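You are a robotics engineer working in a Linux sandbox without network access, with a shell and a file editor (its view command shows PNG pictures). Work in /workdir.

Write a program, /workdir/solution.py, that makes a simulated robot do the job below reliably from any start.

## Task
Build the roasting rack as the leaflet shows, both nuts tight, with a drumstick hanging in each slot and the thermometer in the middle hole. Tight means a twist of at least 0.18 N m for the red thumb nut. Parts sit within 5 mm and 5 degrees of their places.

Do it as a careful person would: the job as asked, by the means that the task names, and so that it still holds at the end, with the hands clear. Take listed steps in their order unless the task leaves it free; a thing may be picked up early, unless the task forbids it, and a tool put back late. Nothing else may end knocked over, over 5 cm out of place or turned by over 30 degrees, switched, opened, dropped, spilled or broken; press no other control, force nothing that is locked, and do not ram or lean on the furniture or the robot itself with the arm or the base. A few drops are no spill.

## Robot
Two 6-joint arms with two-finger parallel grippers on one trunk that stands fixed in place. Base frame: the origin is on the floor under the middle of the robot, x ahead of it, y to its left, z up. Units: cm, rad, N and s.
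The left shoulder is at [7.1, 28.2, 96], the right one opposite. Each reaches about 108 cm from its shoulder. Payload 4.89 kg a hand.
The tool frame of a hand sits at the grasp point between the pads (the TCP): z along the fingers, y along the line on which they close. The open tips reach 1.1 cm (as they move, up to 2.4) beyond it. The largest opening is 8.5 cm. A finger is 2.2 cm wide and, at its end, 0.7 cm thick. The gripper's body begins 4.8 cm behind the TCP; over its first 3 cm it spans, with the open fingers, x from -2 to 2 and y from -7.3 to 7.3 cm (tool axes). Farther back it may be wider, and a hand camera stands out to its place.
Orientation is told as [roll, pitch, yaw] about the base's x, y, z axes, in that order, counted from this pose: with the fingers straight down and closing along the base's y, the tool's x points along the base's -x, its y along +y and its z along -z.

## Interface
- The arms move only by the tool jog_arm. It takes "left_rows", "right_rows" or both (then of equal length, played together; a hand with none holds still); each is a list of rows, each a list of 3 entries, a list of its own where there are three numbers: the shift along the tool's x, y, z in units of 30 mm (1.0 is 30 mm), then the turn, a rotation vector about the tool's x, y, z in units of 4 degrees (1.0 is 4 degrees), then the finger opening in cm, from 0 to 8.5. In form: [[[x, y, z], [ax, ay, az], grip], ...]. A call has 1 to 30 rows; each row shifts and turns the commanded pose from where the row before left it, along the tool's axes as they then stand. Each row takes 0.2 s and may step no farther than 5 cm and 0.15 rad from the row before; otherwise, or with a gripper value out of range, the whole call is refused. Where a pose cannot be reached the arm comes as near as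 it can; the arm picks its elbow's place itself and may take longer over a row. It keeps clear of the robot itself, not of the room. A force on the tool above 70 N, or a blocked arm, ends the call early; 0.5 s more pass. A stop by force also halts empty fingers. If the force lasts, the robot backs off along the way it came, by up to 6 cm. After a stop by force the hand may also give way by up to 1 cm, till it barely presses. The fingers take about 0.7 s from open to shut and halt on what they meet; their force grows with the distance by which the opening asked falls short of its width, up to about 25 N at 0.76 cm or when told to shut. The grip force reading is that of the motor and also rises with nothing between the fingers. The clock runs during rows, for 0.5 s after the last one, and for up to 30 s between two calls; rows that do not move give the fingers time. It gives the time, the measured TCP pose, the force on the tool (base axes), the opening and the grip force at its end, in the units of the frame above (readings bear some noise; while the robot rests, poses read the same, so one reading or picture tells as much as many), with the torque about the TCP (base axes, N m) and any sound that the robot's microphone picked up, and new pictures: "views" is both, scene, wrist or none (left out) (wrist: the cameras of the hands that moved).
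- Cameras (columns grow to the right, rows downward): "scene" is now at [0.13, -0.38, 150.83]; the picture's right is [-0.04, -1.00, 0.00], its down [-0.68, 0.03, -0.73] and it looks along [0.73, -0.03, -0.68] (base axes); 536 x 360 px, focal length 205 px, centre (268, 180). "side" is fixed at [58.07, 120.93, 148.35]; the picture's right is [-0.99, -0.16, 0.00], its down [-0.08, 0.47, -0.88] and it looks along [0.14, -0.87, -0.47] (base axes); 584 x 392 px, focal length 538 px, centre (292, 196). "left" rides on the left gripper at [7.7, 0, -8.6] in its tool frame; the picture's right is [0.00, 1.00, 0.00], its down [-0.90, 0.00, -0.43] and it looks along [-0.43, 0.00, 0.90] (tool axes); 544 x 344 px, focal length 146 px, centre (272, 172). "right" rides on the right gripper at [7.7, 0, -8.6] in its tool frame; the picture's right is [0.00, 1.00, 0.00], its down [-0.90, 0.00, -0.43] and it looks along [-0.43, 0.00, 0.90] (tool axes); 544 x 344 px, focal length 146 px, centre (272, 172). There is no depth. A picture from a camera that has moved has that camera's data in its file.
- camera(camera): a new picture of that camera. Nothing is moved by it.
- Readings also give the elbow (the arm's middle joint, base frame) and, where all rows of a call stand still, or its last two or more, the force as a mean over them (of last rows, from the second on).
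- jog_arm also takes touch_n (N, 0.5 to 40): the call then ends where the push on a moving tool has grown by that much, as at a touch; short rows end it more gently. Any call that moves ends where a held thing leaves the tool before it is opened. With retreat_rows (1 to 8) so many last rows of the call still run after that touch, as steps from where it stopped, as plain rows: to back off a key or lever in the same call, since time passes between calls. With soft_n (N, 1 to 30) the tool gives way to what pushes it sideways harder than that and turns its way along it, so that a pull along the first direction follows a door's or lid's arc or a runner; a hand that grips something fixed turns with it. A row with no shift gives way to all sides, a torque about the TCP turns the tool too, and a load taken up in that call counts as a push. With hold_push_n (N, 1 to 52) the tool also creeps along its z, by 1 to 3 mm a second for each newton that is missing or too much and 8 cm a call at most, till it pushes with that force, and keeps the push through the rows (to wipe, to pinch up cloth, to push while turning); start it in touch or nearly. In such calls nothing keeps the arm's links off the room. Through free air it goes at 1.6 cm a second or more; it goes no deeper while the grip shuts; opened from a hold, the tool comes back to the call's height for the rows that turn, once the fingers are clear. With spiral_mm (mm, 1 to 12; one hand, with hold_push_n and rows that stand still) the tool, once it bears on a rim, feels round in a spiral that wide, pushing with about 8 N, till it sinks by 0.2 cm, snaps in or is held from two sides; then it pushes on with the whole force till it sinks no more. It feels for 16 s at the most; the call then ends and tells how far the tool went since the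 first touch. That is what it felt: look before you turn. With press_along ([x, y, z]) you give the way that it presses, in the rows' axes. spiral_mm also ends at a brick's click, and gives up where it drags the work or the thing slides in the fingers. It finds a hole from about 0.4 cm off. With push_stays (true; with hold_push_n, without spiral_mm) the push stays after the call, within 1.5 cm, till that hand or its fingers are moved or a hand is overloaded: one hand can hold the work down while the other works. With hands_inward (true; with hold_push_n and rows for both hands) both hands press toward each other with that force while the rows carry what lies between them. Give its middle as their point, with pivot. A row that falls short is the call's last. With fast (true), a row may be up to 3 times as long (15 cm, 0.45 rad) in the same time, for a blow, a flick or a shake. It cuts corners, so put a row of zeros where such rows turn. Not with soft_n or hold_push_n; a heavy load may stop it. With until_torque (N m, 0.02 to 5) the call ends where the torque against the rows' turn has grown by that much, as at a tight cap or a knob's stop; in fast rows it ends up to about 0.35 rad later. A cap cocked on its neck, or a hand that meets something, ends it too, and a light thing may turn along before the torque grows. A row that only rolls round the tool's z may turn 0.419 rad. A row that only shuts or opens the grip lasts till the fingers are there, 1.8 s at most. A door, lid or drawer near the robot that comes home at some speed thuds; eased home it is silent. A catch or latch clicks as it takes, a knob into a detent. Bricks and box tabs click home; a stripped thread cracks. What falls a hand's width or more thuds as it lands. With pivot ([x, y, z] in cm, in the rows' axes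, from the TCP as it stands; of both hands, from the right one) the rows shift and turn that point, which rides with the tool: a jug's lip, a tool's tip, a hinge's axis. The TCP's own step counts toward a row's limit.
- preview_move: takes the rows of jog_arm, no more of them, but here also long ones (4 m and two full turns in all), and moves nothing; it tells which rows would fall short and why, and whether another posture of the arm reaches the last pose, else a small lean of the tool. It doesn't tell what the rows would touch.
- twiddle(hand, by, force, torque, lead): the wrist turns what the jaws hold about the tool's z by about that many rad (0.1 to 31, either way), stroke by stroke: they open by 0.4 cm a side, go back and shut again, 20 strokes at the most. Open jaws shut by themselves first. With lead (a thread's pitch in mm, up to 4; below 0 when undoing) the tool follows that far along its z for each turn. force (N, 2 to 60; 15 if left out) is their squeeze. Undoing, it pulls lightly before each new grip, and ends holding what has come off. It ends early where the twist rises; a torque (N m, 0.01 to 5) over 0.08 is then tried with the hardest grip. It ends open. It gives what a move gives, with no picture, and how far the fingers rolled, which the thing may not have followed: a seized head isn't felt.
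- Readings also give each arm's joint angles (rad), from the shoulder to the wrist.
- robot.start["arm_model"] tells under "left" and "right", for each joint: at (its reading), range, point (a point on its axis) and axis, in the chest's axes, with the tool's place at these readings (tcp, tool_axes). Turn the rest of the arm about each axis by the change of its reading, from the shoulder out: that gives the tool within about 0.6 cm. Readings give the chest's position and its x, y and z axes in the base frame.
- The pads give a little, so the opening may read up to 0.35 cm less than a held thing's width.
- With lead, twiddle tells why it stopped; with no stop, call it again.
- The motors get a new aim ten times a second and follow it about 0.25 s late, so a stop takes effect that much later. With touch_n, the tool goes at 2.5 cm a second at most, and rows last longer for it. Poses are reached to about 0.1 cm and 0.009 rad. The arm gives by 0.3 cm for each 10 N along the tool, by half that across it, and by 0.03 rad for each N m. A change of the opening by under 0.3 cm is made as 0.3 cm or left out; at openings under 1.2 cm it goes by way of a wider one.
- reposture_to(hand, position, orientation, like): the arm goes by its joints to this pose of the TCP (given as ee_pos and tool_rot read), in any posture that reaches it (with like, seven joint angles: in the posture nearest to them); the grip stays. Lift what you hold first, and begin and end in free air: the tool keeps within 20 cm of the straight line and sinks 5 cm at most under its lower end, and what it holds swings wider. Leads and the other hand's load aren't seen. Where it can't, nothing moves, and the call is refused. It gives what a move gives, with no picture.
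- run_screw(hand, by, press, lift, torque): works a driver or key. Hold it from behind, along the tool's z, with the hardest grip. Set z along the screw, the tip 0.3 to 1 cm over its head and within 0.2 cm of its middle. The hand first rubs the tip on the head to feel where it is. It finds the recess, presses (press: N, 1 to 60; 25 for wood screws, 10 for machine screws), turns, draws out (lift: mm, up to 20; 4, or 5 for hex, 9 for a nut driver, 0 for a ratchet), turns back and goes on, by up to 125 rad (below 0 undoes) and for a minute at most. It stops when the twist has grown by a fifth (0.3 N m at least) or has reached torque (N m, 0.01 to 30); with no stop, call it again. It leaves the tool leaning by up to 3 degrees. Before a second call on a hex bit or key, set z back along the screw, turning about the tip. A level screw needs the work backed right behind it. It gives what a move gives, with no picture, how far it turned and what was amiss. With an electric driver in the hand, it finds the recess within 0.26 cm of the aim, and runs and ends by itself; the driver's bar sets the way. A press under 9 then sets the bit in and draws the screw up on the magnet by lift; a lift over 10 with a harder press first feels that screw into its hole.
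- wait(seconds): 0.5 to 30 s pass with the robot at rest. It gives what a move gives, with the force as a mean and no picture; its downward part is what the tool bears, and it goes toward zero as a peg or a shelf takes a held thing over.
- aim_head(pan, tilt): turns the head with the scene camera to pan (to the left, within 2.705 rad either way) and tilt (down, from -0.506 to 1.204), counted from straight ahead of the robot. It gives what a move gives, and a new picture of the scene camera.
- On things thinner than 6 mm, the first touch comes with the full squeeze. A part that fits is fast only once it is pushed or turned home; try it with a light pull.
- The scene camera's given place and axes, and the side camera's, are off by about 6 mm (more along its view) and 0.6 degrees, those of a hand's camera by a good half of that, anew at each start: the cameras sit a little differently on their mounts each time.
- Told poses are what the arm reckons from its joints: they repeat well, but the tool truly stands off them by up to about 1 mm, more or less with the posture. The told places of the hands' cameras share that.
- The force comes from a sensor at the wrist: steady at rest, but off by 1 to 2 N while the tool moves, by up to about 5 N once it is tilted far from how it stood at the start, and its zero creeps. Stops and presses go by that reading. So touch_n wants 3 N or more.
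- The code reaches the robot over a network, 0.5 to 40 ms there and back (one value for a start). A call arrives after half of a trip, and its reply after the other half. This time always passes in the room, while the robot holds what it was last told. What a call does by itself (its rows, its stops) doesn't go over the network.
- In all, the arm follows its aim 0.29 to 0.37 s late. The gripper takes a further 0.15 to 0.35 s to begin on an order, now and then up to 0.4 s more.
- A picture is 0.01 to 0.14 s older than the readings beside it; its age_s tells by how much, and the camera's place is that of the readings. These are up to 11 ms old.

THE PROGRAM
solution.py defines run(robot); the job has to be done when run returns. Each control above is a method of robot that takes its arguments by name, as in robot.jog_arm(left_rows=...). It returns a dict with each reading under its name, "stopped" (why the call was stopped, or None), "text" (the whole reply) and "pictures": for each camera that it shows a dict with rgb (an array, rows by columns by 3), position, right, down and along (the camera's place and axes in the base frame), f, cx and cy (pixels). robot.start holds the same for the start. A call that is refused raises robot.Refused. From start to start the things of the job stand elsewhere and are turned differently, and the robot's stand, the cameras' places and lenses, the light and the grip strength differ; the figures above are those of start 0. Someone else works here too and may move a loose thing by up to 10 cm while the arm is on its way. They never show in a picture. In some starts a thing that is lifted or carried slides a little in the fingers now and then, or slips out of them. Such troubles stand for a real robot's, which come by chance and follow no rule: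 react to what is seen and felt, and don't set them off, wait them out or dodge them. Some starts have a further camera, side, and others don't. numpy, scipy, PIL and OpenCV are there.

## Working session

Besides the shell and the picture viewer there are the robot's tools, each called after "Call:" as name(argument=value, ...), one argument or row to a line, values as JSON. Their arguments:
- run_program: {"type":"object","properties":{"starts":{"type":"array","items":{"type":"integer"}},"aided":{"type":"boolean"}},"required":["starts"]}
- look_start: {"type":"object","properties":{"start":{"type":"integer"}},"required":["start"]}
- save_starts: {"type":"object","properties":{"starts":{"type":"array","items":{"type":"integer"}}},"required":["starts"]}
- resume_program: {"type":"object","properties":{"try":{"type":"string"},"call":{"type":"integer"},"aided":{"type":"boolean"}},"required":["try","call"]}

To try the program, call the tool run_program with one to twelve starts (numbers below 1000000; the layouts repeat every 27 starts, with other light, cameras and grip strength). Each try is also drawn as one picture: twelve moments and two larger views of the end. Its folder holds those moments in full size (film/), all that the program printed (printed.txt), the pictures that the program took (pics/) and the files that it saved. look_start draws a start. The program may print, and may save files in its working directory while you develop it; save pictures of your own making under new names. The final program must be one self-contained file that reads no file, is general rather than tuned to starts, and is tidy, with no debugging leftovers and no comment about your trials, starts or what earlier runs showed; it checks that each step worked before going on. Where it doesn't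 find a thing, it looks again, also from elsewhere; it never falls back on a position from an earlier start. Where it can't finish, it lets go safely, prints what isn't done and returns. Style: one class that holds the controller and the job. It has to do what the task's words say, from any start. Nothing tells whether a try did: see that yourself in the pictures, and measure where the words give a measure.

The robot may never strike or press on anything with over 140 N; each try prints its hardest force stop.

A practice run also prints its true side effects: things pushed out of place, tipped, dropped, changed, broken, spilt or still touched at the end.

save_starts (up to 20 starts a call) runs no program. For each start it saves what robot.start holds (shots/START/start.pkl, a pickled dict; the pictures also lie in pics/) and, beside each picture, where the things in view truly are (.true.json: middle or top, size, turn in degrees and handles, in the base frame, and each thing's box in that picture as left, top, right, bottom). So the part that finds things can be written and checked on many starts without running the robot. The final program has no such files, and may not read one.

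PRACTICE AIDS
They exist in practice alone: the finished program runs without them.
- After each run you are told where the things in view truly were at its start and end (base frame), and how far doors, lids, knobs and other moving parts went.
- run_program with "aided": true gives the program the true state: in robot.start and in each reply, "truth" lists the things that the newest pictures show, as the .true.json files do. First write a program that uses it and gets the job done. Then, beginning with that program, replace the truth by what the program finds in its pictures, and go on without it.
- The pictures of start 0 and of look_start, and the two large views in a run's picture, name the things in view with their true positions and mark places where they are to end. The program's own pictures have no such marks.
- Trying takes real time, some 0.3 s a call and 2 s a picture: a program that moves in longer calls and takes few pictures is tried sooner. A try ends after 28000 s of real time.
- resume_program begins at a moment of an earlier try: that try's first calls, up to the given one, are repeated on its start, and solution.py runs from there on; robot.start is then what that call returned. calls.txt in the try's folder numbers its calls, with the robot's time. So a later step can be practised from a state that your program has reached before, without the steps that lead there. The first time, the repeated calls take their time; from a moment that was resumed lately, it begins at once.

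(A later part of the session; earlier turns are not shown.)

View /workdir/v/a.png

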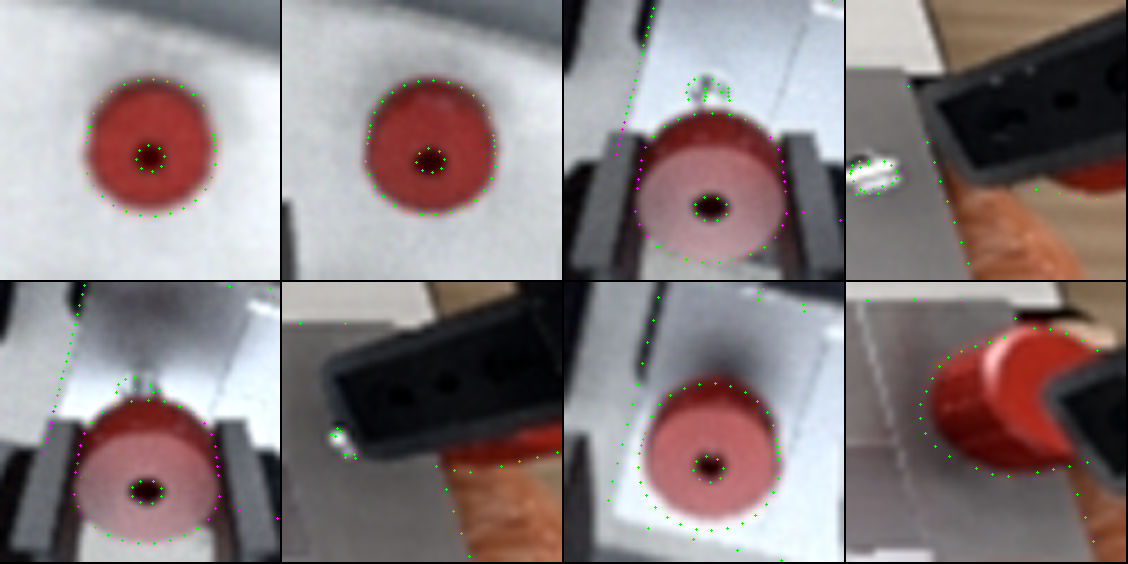

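```bash
cd /workdir && ls && wc -l src/* && cat src/a_geometry.py src/b_shapes.py src/c_parts.py
```

```text
__pycache__
dev
dev_collect.py
dev_survey.py
lib.py
pics
rack.py
runs
shots
solution.py
src
start0
tools
v
  194 src/a_geometry.py
   89 src/b_shapes.py
  119 src/c_parts.py
  142 src/d_vision.py
  110 src/e_handling.py
  669 src/f_job.py
 1323 total
"""Builds the roasting rack: posts, rail, nuts, drumsticks and thermometer.

Parts are found by fitting their outlines to the hand cameras' pictures. One hand carries
a part while the other watches, so that the part and its seat are measured together.
"""
import itertools
from types import SimpleNamespace as Record

import cv2
import numpy as np
from numpy.linalg import inv, norm
from scipy.sparse.csgraph import dijkstra
from scipy.spatial.transform import Rotation

X, Y, Z = np.eye(3)
DOWNWARD = np.diag([-1.0, 1.0, -1.0])
GREY = np.array([0.33, 0.34, 0.33])
RED = np.array([1.0, -0.5, -0.5])


def unit(vector):
    return vector / np.maximum(norm(vector, axis=-1, keepdims=True), 1e-9)


def turn(axis, degrees):
    return Rotation.from_rotvec(np.radians(degrees) * unit(np.asarray(axis, float))).as_matrix()


def frame(origin=(0, 0, 0), axes=np.eye(3)):
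    pose = np.eye(4)
    pose[:3, :3], pose[:3, 3] = axes, origin
    return pose


def at(pose, points=(0, 0, 0)):
    return np.asarray(points, float) @ pose[:3, :3].T + pose[:3, 3]


def shifted(pose, shift):
    return frame(pose[:3, 3] + shift, pose[:3, :3])


def twist(vector):
    return frame(vector[:3], Rotation.from_rotvec(vector[3:]).as_matrix())


def grid(*spans):
    """All points of a grid; each span is (from, to, step) or one value."""
    lines = [np.arange(s[0], s[1] + 1e-6, s[2]) if np.ndim(s) else [float(s)] for s in spans]
    return np.stack(np.meshgrid(*lines, indexing="ij"), -1).reshape(-1, len(spans))


def aim(tilt=0.0, heading=0.0, spin=0.0):
    """Tool axes: fingers down, spun about the vertical, then tilted toward the heading."""
    return turn(Z, heading) @ turn(Y, -tilt) @ turn(Z, spin) @ DOWNWARD


def swing(start, end):
    """The shortest turn from one pose to another, as a rotation vector in the first one's axes."""
    return Rotation.from_matrix(start[:3, :3].T @ end[:3, :3]).as_rotvec()


def between(start, end, step, angle, windings=0):
    """Poses on the straight way from start to end, with whole extra turns about the tool's z."""
    shift, rotation = at(end) - at(start), swing(start, end)
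    whole = norm(rotation + 2 * np.pi * windings * Z) + abs(windings) * norm(rotation[:2])
    count = int(np.ceil(max(norm(shift) / step, whole / angle, 1)))
    share = np.arange(1, count + 1)[:, None] / count
    poses = np.tile(np.eye(4), (count, 1, 1))
    poses[:, :3, 3] = at(start) + share * shift
    turns = Rotation.from_rotvec(share * rotation) * Rotation.from_rotvec(share * 2 * np.pi * windings * Z)
    poses[:, :3, :3] = start[:3, :3] @ turns.as_matrix()
    return poses


def lean(pose):
    """The angle between a pose's z and the vertical, in degrees."""
    return np.degrees(np.arccos(np.clip(pose[2, 2], -1, 1)))


def levelled(pose):
    return frame(at(pose), turn(Z, np.degrees(np.arctan2(-pose[0, 1], pose[1, 1]))))


# Solids are rounded boxes, one to a row: middle, axes, half sizes, radius.

def box(middle, half=(0, 0, 0), radius=0.0):
    return np.r_[middle, np.eye(3).ravel(), half, radius][None]


def placed(solids, pose):
    axes = pose[:3, :3] @ solids[:, 3:12].reshape(-1, 3, 3)
    return np.column_stack([at(pose, solids[:, :3]), axes.reshape(-1, 9), solids[:, 12:]])


def as_solids(balls):
    return np.column_stack([balls[:, :3], np.tile(box((0, 0, 0))[0, 3:15], (len(balls), 1)), balls[:, 3]])


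def as_balls(solids):
    balls = []
    for solid in solids:
        inner = max(solid[12:15].min(), 0.5)
        lines = [np.linspace(-h, h, int(np.ceil(2 * h / 1.3)) + 1) for h in np.maximum(solid[12:15] - inner, 0)]
        points = np.array(list(itertools.product(*lines))) @ solid[3:12].reshape(3, 3).T + solid[:3]
        balls.append(np.column_stack([points, np.full(len(points), solid[15] + inner * solid[12:15].all())]))
    return np.vstack(balls)


def in_solids(points, solids):
    axes = solids[:, 3:12].reshape(-1, 3, 3)
    local = (points @ axes.transpose(1, 0, 2).reshape(3, -1)).reshape(points.shape[:-1] + (-1, 3))
    return local - np.einsum("mi,mij->mj", solids[:, :3], axes)


def clearance(balls, solids):
    """The least distance from a set of balls (middle, radius) to the solids."""
    beyond = np.abs(in_solids(balls[..., :3], solids)) - solids[:, 12:15]
    distance = norm(np.maximum(beyond, 0), axis=-1) + np.minimum(beyond.max(-1), 0) - solids[:, 15]
    return (distance.min(-1) - balls[..., 3]).min(-1)


def hidden(eye, points, solids):
    """Which points the solids hide from the eye."""
    start = in_solids(eye, solids)
    way = in_solids(points + 0.45 * unit(eye - points), solids) - start + 1e-9
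    half = solids[:, 12:15] + 0.85 * solids[:, 15:]
    first, second = (-half - start) / way, (half - start) / way
    enter, leave = np.minimum(first, second).max(-1), np.maximum(first, second).min(-1)
    return ((enter < leave) & (enter < 1) & (enter > 0)).any(-1)


# The robot's build.

SIDE = {"left": 1, "right": -1}
OTHER = {"left": "right", "right": "left"}
UPPER_ARM, FOREARM, WRIST_OFFSET, WRIST_LINK, HAND_LENGTH = 42.5, 39.2, 13.4, 10.0, 24.2
ROLL_LIMIT = 2.94
CAMERA = frame((7.7, 0, -8.6), turn(Y, -25.5) @ turn(Z, 90))


def finger_reach(gap):
    """How far the finger tips stand beyond the TCP."""
    return 2.4 - 1.3 * (gap / 8.5) ** 2.5


def hand_balls(gap):
    inner, tip = gap / 2, finger_reach(gap)
    finger = [(x, inner + 0.35, tip - back, 0.36) for x in (-0.75, 0, 0.75) for back in (0.36, 1.1, 1.9, 2.7, 3.4)]
    finger += [(0, inner + 0.8, tip - back, 0.5) for back in (1.4, 2.3, 3.2)]
    finger += [(0, inner + 2.5, tip - 5.0, 0.9), (0, 4.3 + 0.5 * inner, tip - 6.8, 0.9),
               (0, 5.4 + 0.2 * inner, -7.0, 1.0), (0, 4.0, -8.2, 1.3), (0, 1.5, -6.9, 2.0)]
    finger += [(x, y, z, 0.9) for x in (-1.05, 1.05)
               for y, z in ((inner + 0.9, tip - 4.4), (0.6 * inner + 1.1, tip - 6.2))]
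    body = [(0, 0, -z, 4.3) for z in (12, 15, 18, 21, 24, 27)]
    body += [(-4.6, 0, -9.5, 2.3), (8.2, 0, -9.7, 2.1), (5.3, 0, -11.3, 1.2)]
    return np.vstack([finger, np.multiply(finger, (1, -1, 1, 1)), body])


def posture(hand, poses):
    """For each pose of the tool: the reach to spare, the wrist's roll and balls round the arm."""
    base = np.array([6.0, 42.0 * SIDE[hand], 96.0])
    along = poses[:, :3, 2]
    wrist = poses[:, :3, 3] - HAND_LENGTH * along - base
    bearing = np.arctan2(wrist[:, 1], wrist[:, 0]) + SIDE[hand] * np.arcsin(
        WRIST_OFFSET / np.maximum(norm(wrist[:, :2], axis=1), WRIST_OFFSET))
    ahead = np.stack([np.cos(bearing), np.sin(bearing), 0 * bearing], 1)
    left = np.cross(Z, ahead)
    link = unit(np.cross(along, left))
    hub = wrist - WRIST_LINK * link
    end = hub - left * np.sum(hub * left, 1, keepdims=True)
    span = norm(end, axis=1)
    bend = np.arccos(np.clip((span ** 2 + UPPER_ARM ** 2 - FOREARM ** 2) / (2 * span * UPPER_ARM), -1, 1))
    rise = (np.arctan2(end[:, 2], np.sum(end * ahead, 1)) + bend)[:, None]
    elbow = UPPER_ARM * (np.cos(rise) * ahead + np.sin(rise) * Z)
    inward = -SIDE[hand] * left
    chain = [(wrist, 5.0), ((wrist + hub) / 2, 5.0), (hub, 5.5), ((hub + end) / 2, 5.5), (end, 6.3),
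             (end - 3 * inward, 5.5), (elbow, 7.0), (elbow + 13.8 * inward, 7.0)]
    chain += [(end + k * (elbow - end) / 6, 5.0) for k in range(1, 6)]
    balls = np.stack([np.column_stack([base + p, np.full(len(p), r)]) for p, r in chain], 1)
    spare = np.where(np.abs(np.sum(along * left, 1)) < 0.93, UPPER_ARM + FOREARM - span, -1)
    roll = np.arctan2(np.sum(link * poses[:, :3, 1], 1), -np.sum(link * poses[:, :3, 0], 1))
    return spare, roll, balls


def carried(balls, poses):
    middles = balls[:, :3] @ poses[:, :3, :3].transpose(0, 2, 1) + poses[:, None, :3, 3]
    return np.concatenate([middles, np.broadcast_to(balls[:, 3:], middles.shape[:2] + (1,))], -1)


def sighting(target, axes, distance, right=0.0, up=8.0):
    """The pose of the tool whose camera sees the target from this far, so many degrees off centre."""
    seen = unit(np.array([np.tan(np.radians(right)), -np.tan(np.radians(up)), 1]))
    return frame(target - axes @ at(CAMERA, distance * seen), axes)


# An outline is an array with a row for each sample of an edge: its place, its direction,
# the way outward, and a tint. The tint is the colour in which the inside exceeds the
# outside; zero accepts any contrast.

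def samples(points, along, outward, tint=(0, 0, 0)):
    return np.hstack([np.broadcast_to(np.asarray(a, float), np.shape(points))
                      for a in (points, along, outward, tint)]).reshape(-1, 12)


def line(a, b, outward, step, tint=(0, 0, 0)):
    a, b = np.asarray(a, float), np.asarray(b, float)
    count = max(1, int(round(norm(b - a) / step)))
    share = (np.arange(count)[:, None] + 1.0) / (count + 1.0)
    return samples(a + share * (b - a), unit(b - a), outward, tint)


def circle(centre, radius, count, tint=(0, 0, 0)):
    angle = 2 * np.pi * (np.arange(count) + 0.5) / count
    outward = np.stack([np.cos(angle), np.sin(angle), 0 * angle], 1)
    return samples(centre + radius * outward, np.cross(Z, outward), outward, tint)


def rectangle(half_x, half_y, centre=(0, 0)):
    return np.array([(-1, -1), (1, -1), (1, 1), (-1, 1)]) * (half_x, half_y) + centre


def face(corners, height, step, tint=(0, 0, 0)):
    ring = np.column_stack([corners, np.full(len(corners), height)])
    return np.vstack([line(a, b, unit(np.cross(b - a, Z)), step, tint)
                      for a, b in zip(ring, np.roll(ring, -1, 0))])


def against_background(eye, rim, way):
    """What belongs to the silhouette of an upper (way 1) or lower (way -1) rim."""
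    side_seen = np.sum((eye - rim[:, :3]) * rim[:, 6:9], 1) > 0
    rim[:, 8] = way
    return rim[side_seen != (way * (eye[2] - rim[:, 2]) > 0)]


def prism(eye, corners, low, high, step, upright_step, tint=(0, 0, 0)):
    """The silhouette of an upright prism; its corners run anticlockwise."""
    edges = [against_background(eye, face(corners, z, step, tint), way) for z, way in ((high, 1), (low, -1))]
    ring = np.column_stack([corners, np.zeros(len(corners))])
    normals = unit(np.cross(np.roll(ring, -1, 0) - ring, Z))
    seen = np.sum((eye - ring) * normals, 1) > 0
    for k in np.flatnonzero(seen != np.roll(seen, 1)):
        edges.append(line(ring[k] + low * Z, ring[k] + high * Z, normals[k] + normals[k - 1], upright_step, tint))
    return np.vstack(edges)


def cylinder(eye, radius, low, high, step, tint=(0, 0, 0)):
    """The silhouette of an upright cylinder."""
    count = max(10, int(6.3 * radius / step))
    edges = [against_background(eye, circle(z * Z, radius, count, tint), way) for z, way in ((high, 1), (low, -1))]
    distance = np.hypot(eye[0], eye[1])
    if distance > 1.2 * radius:
        for side in (-1, 1):
            outward = turn(Z, side * np.degrees(np.arccos(radius / distance))) @ unit(eye * (1, 1, 0))
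            edges.append(line(radius * outward + low * Z, radius * outward + high * Z, outward, step, tint))
    return np.vstack(edges)


def beside(eye, outline, radius, height):
    """The samples that show beside a level disc."""
    way = eye - outline[:, :3]
    return outline[norm(outline[:, :2] + way[:, :2] * (height - outline[:, 2:3]) / way[:, 2:], axis=1) > radius]


def lathe(eye, profile, step, tint=(0, 0, 0)):
    """The silhouette of a smooth body of revolution; the profile lists (height, radius)."""
    profile = np.asarray(profile, float)
    length = np.r_[0, np.cumsum(norm(np.diff(profile, axis=0), axis=1))]
    where = np.linspace(0, length[-1], int(length[-1] / 0.05))
    height, radius = (cv2.GaussianBlur(np.interp(where, length, c)[:, None], (1, 0), 0, sigmaY=3,
                                       borderType=cv2.BORDER_REPLICATE)[:, 0] for c in profile.T)
    out, up = unit(np.stack([np.gradient(height), -np.gradient(radius)], 1)).T
    cosine = (out * radius - up * (eye[2] - height)) / (out * np.hypot(eye[0], eye[1]) + 1e-9)
    edges, grazing = [np.zeros((0, 12))], np.abs(cosine) < 1
    for side in (-1, 1):
        angle = np.arctan2(eye[1], eye[0]) + side * np.arccos(cosine[grazing])
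        radial = np.stack([np.cos(angle), np.sin(angle), 0 * angle], 1)
        points = radial * radius[grazing, None] + height[grazing, None] * Z
        normals = radial * out[grazing, None] + up[grazing, None] * Z
        run = np.cumsum(norm(np.diff(points, axis=0, prepend=points[:1]), axis=1))
        keep = np.unique(run // step, return_index=True)[1]
        edges.append(samples(points, unit(np.cross(normals, eye - points)), normals, tint)[keep])
    return np.vstack(edges)


# The parts of the kit, in cm. Each outline is given in the part's own axes, with x away
# from the side marked FRONT and z up as the part stands in the finished rack.

BOARD, BOARD_THICKNESS = (18.5, 44.0), 1.4
POST_HOLES = np.array([(-12.5, 31.5, 0.4), (-12.5, 38.5, 0.4)])      # the board's stands for the parts
PROBE_REST, RAIL_REST = np.array([-12.5, -38.5, 7.5]), np.array([14.1, 0, 1.8])
TRAY = (7.8, 10.0, 1.5)
POST_SPAN = 18.62                   # from the rack's middle to a socket
SOCKET_DEPTH = 3.2
BOARD_LEVEL = -3.6                  # the pan's origin lies between the tops of its sockets
POST_SHOULDER, POST_LENGTH = 16.5, 17.6
RAIL_THICKNESS = 0.4
RAIL_FRONT, RAIL_BACK, RAIL_END = -2.97, 2.73, 20.2
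SLOTS = (-14.1, -8.46, -2.82, 2.82, 8.46, 14.1)
SLOT_END = -0.5
PROBE_HOLE = np.array([1.62, 0.0, 0.0])
NUT_RADIUS, NUT_HEIGHT, COLLAR_RADIUS, COLLAR_HEIGHT = 1.3, 1.6, 0.85, 0.6
DIAL_RADIUS, DIAL_HEIGHT, PROBE_LENGTH = 2.1, 1.3, 6.8
MEAT = ((-6.3, 0), (-6.2, 0.8), (-5.7, 1.55), (-5, 1.92), (-4, 2.1), (-2.7, 2.15), (-1.5, 2.05),
        (-0.5, 1.8), (0.5, 1.45), (1.5, 1.08), (2.8, 0.68))
BONE = ((3.0, 0.64), (4.7, 0.64))
KNUCKLE = ((4.95, 0.9), (5.1, 1.13), (5.5, 1.15), (6.0, 0.85), (6.25, 0.4), (6.3, 0))


def socket_outline(eye, y=0.0):
    return face(rectangle(1.46, 1.46, (0, y)), 0, 0.25, GREY)


def sockets_outline(eye):
    return np.vstack([socket_outline(eye, y) for y in (-POST_SPAN, POST_SPAN)])


def pan_outline(eye):
    walls = prism(eye, rectangle(7.45, 20.9, (0.3, 0)), BOARD_LEVEL, -1.9, 1.5, 9, -GREY)
    return np.vstack([walls[(np.abs(walls[:, 0]) < 6) | (np.abs(walls[:, 1]) < 19)], sockets_outline(eye)[::3]])


def board_outline(eye):
    return face(rectangle(*BOARD), 0, 2.5, GREY)


def tray_outline(eye):
    return prism(eye, rectangle(*TRAY[:2]), 0, TRAY[2], 1.2, 9, -GREY)


def post_outline(eye):
    """The origin is the middle of the foot."""
    stud = cylinder(eye, 0.27, POST_SHOULDER + 0.2, POST_LENGTH, 0.25)
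    return np.vstack([prism(eye, rectangle(0.7, 0.7), 0, POST_SHOULDER, 0.22, 0.7),
                      stud[stud[:, 2] > POST_SHOULDER + 0.3]])


def rail_outline(eye):
    """The origin is on the top face, midway between the holes for the studs."""
    corners = [(RAIL_FRONT, -RAIL_END), (RAIL_BACK, -RAIL_END), (RAIL_BACK, RAIL_END), (RAIL_FRONT, RAIL_END)]
    for y in SLOTS[::-1]:
        corners += [(RAIL_FRONT, y + 1.1), (RAIL_FRONT + 0.6, y + 0.7), (SLOT_END, y + 0.7),
                    (SLOT_END, y - 0.7), (RAIL_FRONT + 0.6, y - 0.7), (RAIL_FRONT, y - 1.1)]
    rim = face(np.array(corners), 0, 0.5)
    rim = rim[(np.abs(rim[:, 4]) < 0.9) | (np.arange(len(rim)) % 2 == 0)]
    walls = rim[np.sum((eye - rim[:, :3]) * rim[:, 6:9], 1) > 0]
    walls[:, 2] = -RAIL_THICKNESS
    holes = [circle(y * Y, 0.4, 12) for y in (-POST_SPAN, POST_SPAN)] + [circle(PROBE_HOLE, 0.35, 10)]
    return np.vstack([rim, walls] + holes)


def nut_outline(eye):
    """The origin is the middle of the underside."""
    disc = cylinder(eye, NUT_RADIUS, COLLAR_HEIGHT, NUT_HEIGHT, 0.3, RED)
    collar = cylinder(eye, COLLAR_RADIUS, 0, COLLAR_HEIGHT, 0.3, RED)
    outlines = [beside(eye, disc, COLLAR_RADIUS, 0), beside(eye, collar, NUT_RADIUS, COLLAR_HEIGHT)]
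    if abs(unit(eye)[2]) > 0.5:
        outlines.append(circle(Z * NUT_HEIGHT * (eye[2] > 0), 0.28, 8, -GREY))
    return np.vstack(outlines)


def drumstick_outline(eye):
    return np.vstack([lathe(eye, MEAT, 0.4, RED), lathe(eye, BONE, 0.4), lathe(eye, KNUCKLE, 0.3)])


def dial_outline(eye):
    """The origin is the middle of the dial's underside."""
    body = cylinder(eye, DIAL_RADIUS, 0, DIAL_HEIGHT, 0.35)
    if eye[2] < DIAL_HEIGHT:
        return body
    return np.vstack([body[body[:, 2] < DIAL_HEIGHT], circle(DIAL_HEIGHT * Z, DIAL_RADIUS, 36)])


def thermometer_outline(eye):
    probe = cylinder(eye, 0.2, -PROBE_LENGTH, 0, 0.25)
    return np.vstack([dial_outline(eye), probe if eye[2] < 0 else beside(eye, probe, DIAL_RADIUS, 0)])


def dish(x, half_x, half_y, floor, height):
    walls = [box((x + s * (half_x - 0.3), 0, floor + height / 2), (0.3, half_y, height / 2)) for s in (-1, 1)]
    walls += [box((x, s * (half_y - 0.3), floor + height / 2), (half_x, 0.3, height / 2)) for s in (-1, 1)]
    return np.vstack(walls + [box((x, 0, floor), (half_x, half_y, 0.3))])


OUTLINES = {"pan": pan_outline, "socket": socket_outline, "board": board_outline, "tray": tray_outline, "post": post_outline,
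            "rail": rail_outline, "nut": nut_outline, "drumstick": drumstick_outline,
            "thermometer": thermometer_outline}
SOLIDS = {
    "pan": dish(0.3, 7.5, 21, BOARD_LEVEL, 1.7),
    "socket": box((0, 0, -1.8), (1.45, 1.45, 1.75)),
    "board": np.vstack([box((0, 0, -2), BOARD + (2,)), box((0, 0, -BOARD_THICKNESS - 20), (90, 150, 20)),
                        box((BOARD[0] + 13, 0, 10), (8, 24, 15)),            # with the table and the leaflet
                        box(POST_HOLES.mean(0) + 1.9 * Z, (2.6, 6.8, 2.3)), box(PROBE_REST - 3.8 * Z, (2.5, 2.5, 3.7)),
                        *(box(RAIL_REST + (0, y, -1.1), (3, 0.6, 0.6)) for y in (-10.5, 10.5))]),
    "tray": dish(0, TRAY[0], TRAY[1], 0, TRAY[2]),
    "post": np.vstack([box((0, 0, 8.25), (0.7, 0.7, 8.25)), box((0, 0, 17), (0, 0, 0.35), 0.27)]),
    "rail": box((-0.12, 0, -0.2), (2.85, RAIL_END, 0.2)),
    "nut": box((0, 0, 0.8), (0.5, 0.5, 0.1), 0.7),
    "drumstick": np.vstack([box((0, 0, -3), (0, 0, 1.2), 2.1), box((0, 0, 0), radius=1.6),
                            box((0, 0, 3), (0, 0, 2), 0.7), box((0, 0, 5.5), radius=1.0)]),
    "thermometer": np.vstack([box((0, 0, 0.65), (1.3, 1.3, 0.05), 0.65), box((0, 0, -3.4), (0, 0, 3.2), 0.2)]),
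}
```

```bash
cd /workdir && cat src/d_vision.py src/e_handling.py
```

```text
def project(view, points):
    local = (points - view.pose[:3, 3]) @ view.pose[:3, :3]
    depth = np.maximum(local[..., 2], 0.1)
    return view.centre + view.f * local[..., :2] / depth[..., None], depth


def cast(view, pixels, height):
    """Where the rays through these pixels meet a level plane."""
    flat = (np.asarray(pixels, float) - view.centre) / view.f
    rays = np.concatenate([flat, np.ones_like(flat[..., :1])], -1) @ view.pose[:3, :3].T
    return at(view.pose) + rays * (height - view.pose[2, 3]) / rays[..., 2:]


def read(image, pixels):
    flat = pixels.reshape(-1, 2).astype(np.float32)
    block = np.pad(flat, ((0, 1024 - len(flat) % 1024), (0, 0))).reshape(-1, 1024, 2)
    values = cv2.remap(image, block, None, cv2.INTER_LINEAR)
    return values.reshape((-1,) + image.shape[2:])[:len(flat)].reshape(pixels.shape[:-1] + image.shape[2:])


def draw(view, shape, pose, blockers=None):
    """The outline of a part as one view has it: places, pixels, outward normals, tints."""
    outline = shape(at(inv(pose), at(view.pose)))
    if blockers is not None:
        outline = outline[~hidden(at(view.pose), at(pose, outline[:, :3]), np.vstack([blockers, view.other_arm]))]
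    points = at(pose, outline[:, :3])
    pixels = project(view, points)[0]
    along, outward = (project(view, points + 0.01 * outline[:, k:k + 3] @ pose[:3, :3].T)[0] - pixels
                      for k in (3, 6))
    normals = unit(along[:, ::-1] * (1, -1))
    normals *= np.where(np.sum(normals * outward, 1) < 0, -1, 1)[:, None]
    return points, pixels, normals, outline[:, 9:]


def coloured(view, points, hue):
    """Which points show in this range of hue (0 is red, 1 yellow), and which show at all."""
    pixels, depth = project(view, points)
    colour, free = read(view.rgb, pixels), (read(view.free, pixels) > 0.9) & (depth > 2)
    red, green, blue = np.moveaxis(colour, -1, 0)
    yellow = (green - blue) / np.maximum(red - blue, 0.01)
    return free & (colour @ RED > 0.25 * (red + 0.05)) & (hue[0] < yellow) & (yellow < hue[1]), free


def contrast(slope, tint):
    """The strength of an edge, from the colour's slope along its outward normal."""
    signed = np.maximum(-np.sum(slope * tint, -1), 0)
    return np.where(tint.any(-1), signed, np.sqrt(np.mean(slope ** 2, -1)))


def rate(views, shape, pose, shifts, blur=1.0, blockers=None):
    """How well the outline shows (0 to 1) with the part at each of these shifts."""
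    total, count, everything = np.zeros(len(shifts)), np.zeros(len(shifts)), 0
    for view in views:
        if blur not in view.slopes:
            soft = cv2.GaussianBlur(view.rgb, (0, 0), blur)
            view.slopes[blur] = [cv2.Scharr(soft, -1, *d) * (blur / 32) for d in ((1, 0), (0, 1))]
        points, _, normals, tint = draw(view, shape, pose, blockers)
        if not len(points):
            continue
        everything += len(points)
        nx, ny = normals[:, :1].astype(np.float32), normals[:, 1:].astype(np.float32)
        for first in range(0, len(shifts), 500):
            batch = slice(first, first + 500)
            pixels = project(view, points + shifts[batch, None])[0]
            gx, gy = (read(s, pixels) for s in view.slopes[blur])
            across = contrast(gx * nx + gy * ny, tint.astype(np.float32))
            edge = np.maximum(across - 2.5 * np.sqrt(np.mean((gx * ny - gy * nx) ** 2, -1)) - 0.001, 0)
            free = read(view.free, pixels)
            total[batch] += np.sum(free * edge / (edge + 0.008), 1)
            count[batch] += np.sum(free, 1)
    return total / np.maximum(count, 0.4 * everything + 1)


def edge_offsets(view, pixels, normals, tint, width):
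    """For each sample, how far along its normal the likeliest edge lies, and its weight."""
    steps = np.arange(-2 * width - 1.5, 2 * width + 1.6, 0.5)
    spots = pixels[:, None] + steps[:, None] * normals[:, None]
    along = normals[:, None, ::-1] * (1, -1)
    colour = sum(read(view.rgb, spots + k * along) for k in (-1, 0, 1)) / 3
    strength = contrast(colour[:, 2:] - colour[:, :-2], tint[:, None])
    before, here, after = strength[:, :-2], strength[:, 1:-1], strength[:, 2:]
    bend = np.minimum(before + after - 2 * here, -1e-9)
    place = steps[2:-2] + np.clip(0.25 * (before - after) / bend, -0.25, 0.25)
    firm = np.maximum(here - 0.008, 0)
    weight = ((here >= before) & (here > after)) * firm / (firm + 0.04) * np.exp(-0.5 * (place / width) ** 2)
    best = np.arange(len(pixels)), weight.argmax(1)
    return place[best], weight[best]


def fit(parts, views, widths=(3, 2, 2, 1.4, 1, 1, 0.7, 0.7), mount=None):
    """Moves each part (shape, pose, play) till its outline lies on the edges in the views.

    Play is how far the pose may be off along and about the axes of the part's hinge, in cm
    and degrees. Given a mount's play, the place of the views' camera is fitted as well, and
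    its correction returned. Each part gets a support (0 to 1) that tells how well it shows.
    """
    plays = np.ravel([p.play for p in parts] + [np.zeros(6) if mount is None else mount])
    scale = np.maximum(plays, 1e-5) * np.tile([1, 1, 1] + [np.pi / 180] * 3, len(parts) + 1)
    starts, cameras = [p.pose for p in parts], [v.pose for v in views]
    state = np.zeros(len(scale))
    for width in widths:
        normal, pull = np.diag(scale ** -2), -state / scale ** 2
        for k, part in enumerate(parts):
            found, wanted = 0.0, 0
            for view in views:
                points, pixels, normals, tint = draw(view, part.shape, part.pose, part.blockers)
                depth = project(view, points)[1]
                usable = (read(view.free, pixels) > 0.9) & (depth > 2)
                if usable.sum() < 3:
                    continue
                points, pixels, normals, tint, depth = (a[usable] for a in (points, pixels, normals, tint, depth))
                offset, weight = edge_offsets(view, pixels, normals, tint, width)
                found, wanted = found + weight.sum(), wanted + len(weight)
                lever = np.column_stack([view.f * normals, -np.sum(normals * (pixels - view.centre), 1)])
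                slope = lever / depth[:, None] @ view.pose[:3, :3].T
                rows = np.zeros((len(points), len(scale)))
                for column, pose, sign in ((6 * k, part.pose @ part.hinge, 1), (6 * len(parts), view.pose, -1)):
                    rows[:, column:column + 3] = sign * slope @ pose[:3, :3]
                    rows[:, column + 3:column + 6] = sign * np.cross(points - at(pose), slope) @ pose[:3, :3]
                weight = weight / (1 + weight.sum() / 40) / (0.3 * max(width, 1)) ** 2
                normal += rows.T @ (rows * weight[:, None])
                pull += rows.T @ (weight * offset)
            part.support = found / max(wanted, 12)
        state += np.linalg.solve(normal, pull)
        for k, part in enumerate(parts):
            part.pose = starts[k] @ part.hinge @ twist(state[6 * k:6 * k + 6]) @ inv(part.hinge)
        for view, camera in zip(views, cameras):
            view.pose = camera @ twist(state[-6:])
    return twist(state[-6:])


def mask_fingers(view, tool, gap):
    inner, tip = gap / 2 - 0.1, finger_reach(gap) + 0.1
    finger = np.array([(1.1, inner, tip), (1.1, inner + 1, tip), (1.1, inner + 1.5, tip - 0.8),
                       (1.1, inner + 1.6, tip - 3.5), (1.1, inner + 3.3, tip - 4.1), (1.1, inner + 3.7, tip - 5),
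                       (1.1, 7.7, -7.5), (1.1, 0, -7.5), (1.1, 0, -4.8), (1.1, 0.6 * inner - 0.2, -4.8),
                       (-1.1, inner, tip - 4), (-1.1, inner, tip)])
    for side in (-1, 1):
        corners = project(view, at(tool, finger * (1, side, 1)))[0]
        cv2.fillPoly(view.free, [np.round(corners).astype(np.int32)], 0)


def grasp(point, tilt, spin=0, depth=0.0, side=0.0):
    """The tool's pose in a part's axes, with the point so deep and so far aside between the pads."""
    return frame(point, aim(tilt, 0, spin)) @ frame((-side * np.cos(np.radians(spin)), 0, -depth))


def lying(middle, height, pitch=0, step=15):
    """Poses of a part on its side, with the given point of its axis at this height."""
    return [frame(height * Z, turn(Z, a) @ turn(Y, 90 - pitch)) @ frame(-middle * Z) for a in range(0, 360, step)]


# How each kind of part is handled:
#   width, opening, release   its width in the jaws, and their opening to take it and to let it go
#   lift, repeat              the lift that frees it, and the angle by which it repeats about its z
#   grasps                    the best first
#   stands, hue               where the board holds it, or else the colour to seek it by
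#   stowed, fallen, rests     its poses over the board: in the kit, after a fall, and when put aside

KINDS = {
    "post": Record(
        width=1.4, opening=3.8, release=3.0, lift=5.0, repeat=90, middle=8.8 * Z, stands=POST_HOLES, hue=None,
        grasps=[grasp(10.2 * Z, 55)] + [grasp(9.5 * Z, 55, spin, 2.5) for spin in (0, 180)],
        stowed=[frame()], fallen=lying(8.8, 1.0, step=10), rests=lying(8.8, 0.7, step=90)),
    "rail": Record(
        width=4.24, opening=4.8, release=4.8, lift=3.0, repeat=360, middle=0 * Z, stands=[RAIL_REST], hue=None,
        grasps=[grasp((-3.05, 0, 1.25), 40, 180)],
        stowed=[frame()], fallen=[frame(h * Z, turn(Z, a)) for a in range(-30, 31, 3) for h in (1.8, 4)],
        rests=[frame(RAIL_REST[2] * Z)]),
    "nut": Record(
        width=2.55, opening=4.4, release=3.8, lift=3.0, repeat=15, middle=0.8 * Z, stands=None, hue=(-0.2, 0.21),
        grasps=[grasp(2.65 * Z, 0)] + [grasp(0.8 * Z, tilt, spin, 2.1, 0.35) for tilt in (25, 45) for spin in (0, 180)],
        stowed=[frame()] + lying(0.8, -0.1, step=30),
        fallen=[frame(NUT_HEIGHT * Z, turn(Y, 180))] + lying(0.8, 1.4, step=30), rests=[frame()]),
    "drumstick": Record(
        width=4.2, opening=5.5, release=4.8, lift=4.0, repeat=6, middle=-1.5 * Z, stands=None, hue=(0.18, 0.5),
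        grasps=[grasp(-2.3 * Z, tilt, 0, 0.9) for tilt in (70, 76, 82)],
        stowed=lying(0, 2.5, step=180), fallen=lying(-3, 2.4, -7), rests=lying(-3, 2.15, step=90)),
    "thermometer": Record(
        width=4.16, opening=6.0, release=5.0, lift=7.5, repeat=15, middle=0.65 * Z, stands=[PROBE_REST], hue=None,
        grasps=[grasp(0.2 * Z, 35, 0, 2.2, 1.0)],
        stowed=[frame()], fallen=lying(0, 2.1, 16), rests=lying(0, 2.1, 16, step=90)),
}
KIT = (("rail", 1), ("post", 2), ("thermometer", 1), ("drumstick", 6), ("nut", 2))

# How far a pose may be off before a look, along and about its axes.

FIXED = (0, 0, 0, 0, 0, 0)
LEVEL = (1, 1, 0.1, 0, 0, 2)
RESTING = (1, 1, 0.08, 0.4, 0.4, 5)
LOOSE = (1.5, 1.5, 1.5, 12, 12, 12)
STANDING = (0.04, 0.1, 0.04, 0.3, 0.3, 1)
IN_HAND = (0.5, 0.1, 0.5, 0.4, 5, 0.4)
BUILT = {"socket": (0.3, 0.3, 0.03, 0, 0, 0), "post": (0.2, 0.2, 0.03, 0.5, 0.5, 0.5),
         "rail": (0.3, 0.3, 0.1, 0.3, 0.5, 0.5)}
MOUNT = (0.4, 0.4, 0.6, 0.4, 0.4, 0.4)

SEEN = 0.25                         # the least support of a thing that is there
MARGIN, ARM_MARGIN = 2.5, 6.0       # kept on the way, to things and between the arms
PARK = {hand: frame((55, 45 * side, 115), aim()) for hand, side in SIDE.items()}
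HOPS = 0.13 * np.array([0 * X, 0 * X, X, Y, -X, -Y])       # where to try again round a hole
TIGHT = 0.28                        # N m, with some to spare over what the nuts need


def thing(name, kind, pose):
    return Record(name=name, kind=kind, pose=pose, shape=OUTLINES.get(kind), play=FIXED, hinge=frame(),
                  blockers=None, support=0.0, grip=None, seated=False, lost=False)


def middle_of(part):
    return at(part.pose, KINDS[part.kind].middle if part.kind in KINDS else 0 * Z)


def nearest(views, point):
    return sorted(views, key=lambda view: norm(at(view.pose) - point))[:6]


def is_plausible(part, views, solids):
    """Whether a part could be where it seems: clear of other things, and of its own colour."""
    if clearance(np.r_[middle_of(part), 0][None], solids) < 0.3:
        return False
    if not KINDS[part.kind].hue:
        return True
    points = middle_of(part) + 0.5 * np.vstack([np.eye(3), -np.eye(3)])
    views = [view for view in nearest(views, points[0]) if not hidden(at(view.pose), points, solids).any()]
    tinted, free = np.sum([np.zeros((2, 6))] + [coloured(view, points, KINDS[part.kind].hue) for view in views], (0, 2))
    return tinted > 0.5 * free


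def variants(kind, poses):
    """All poses that look the same as these, by the part's symmetry."""
    spins = [frame(axes=turn(Z, a)) for a in range(0, 360, KINDS[kind].repeat)]
    return np.array([pose @ spin for pose in poses for spin in spins])


def apart(a, b):
    """A measure of the way between two poses, in cm."""
    return norm(at(a) - at(b)) + 12 * norm(swing(a, b))


def backed(pose, distance):
    return pose @ frame(-distance * Z)


def straight(hand, start, end, step, angle=0.12):
    """The straight way for this hand, turning the long way round where the wrist's stop demands it."""
    poses = between(start, end, step, angle)
    rolls = posture(hand, np.concatenate([start[None], poses]))[1]
    windings = int(round((rolls[-1] - np.unwrap(rolls)[-1]) / (2 * np.pi)))
    return between(start, end, step, angle, windings) if windings else poses
```

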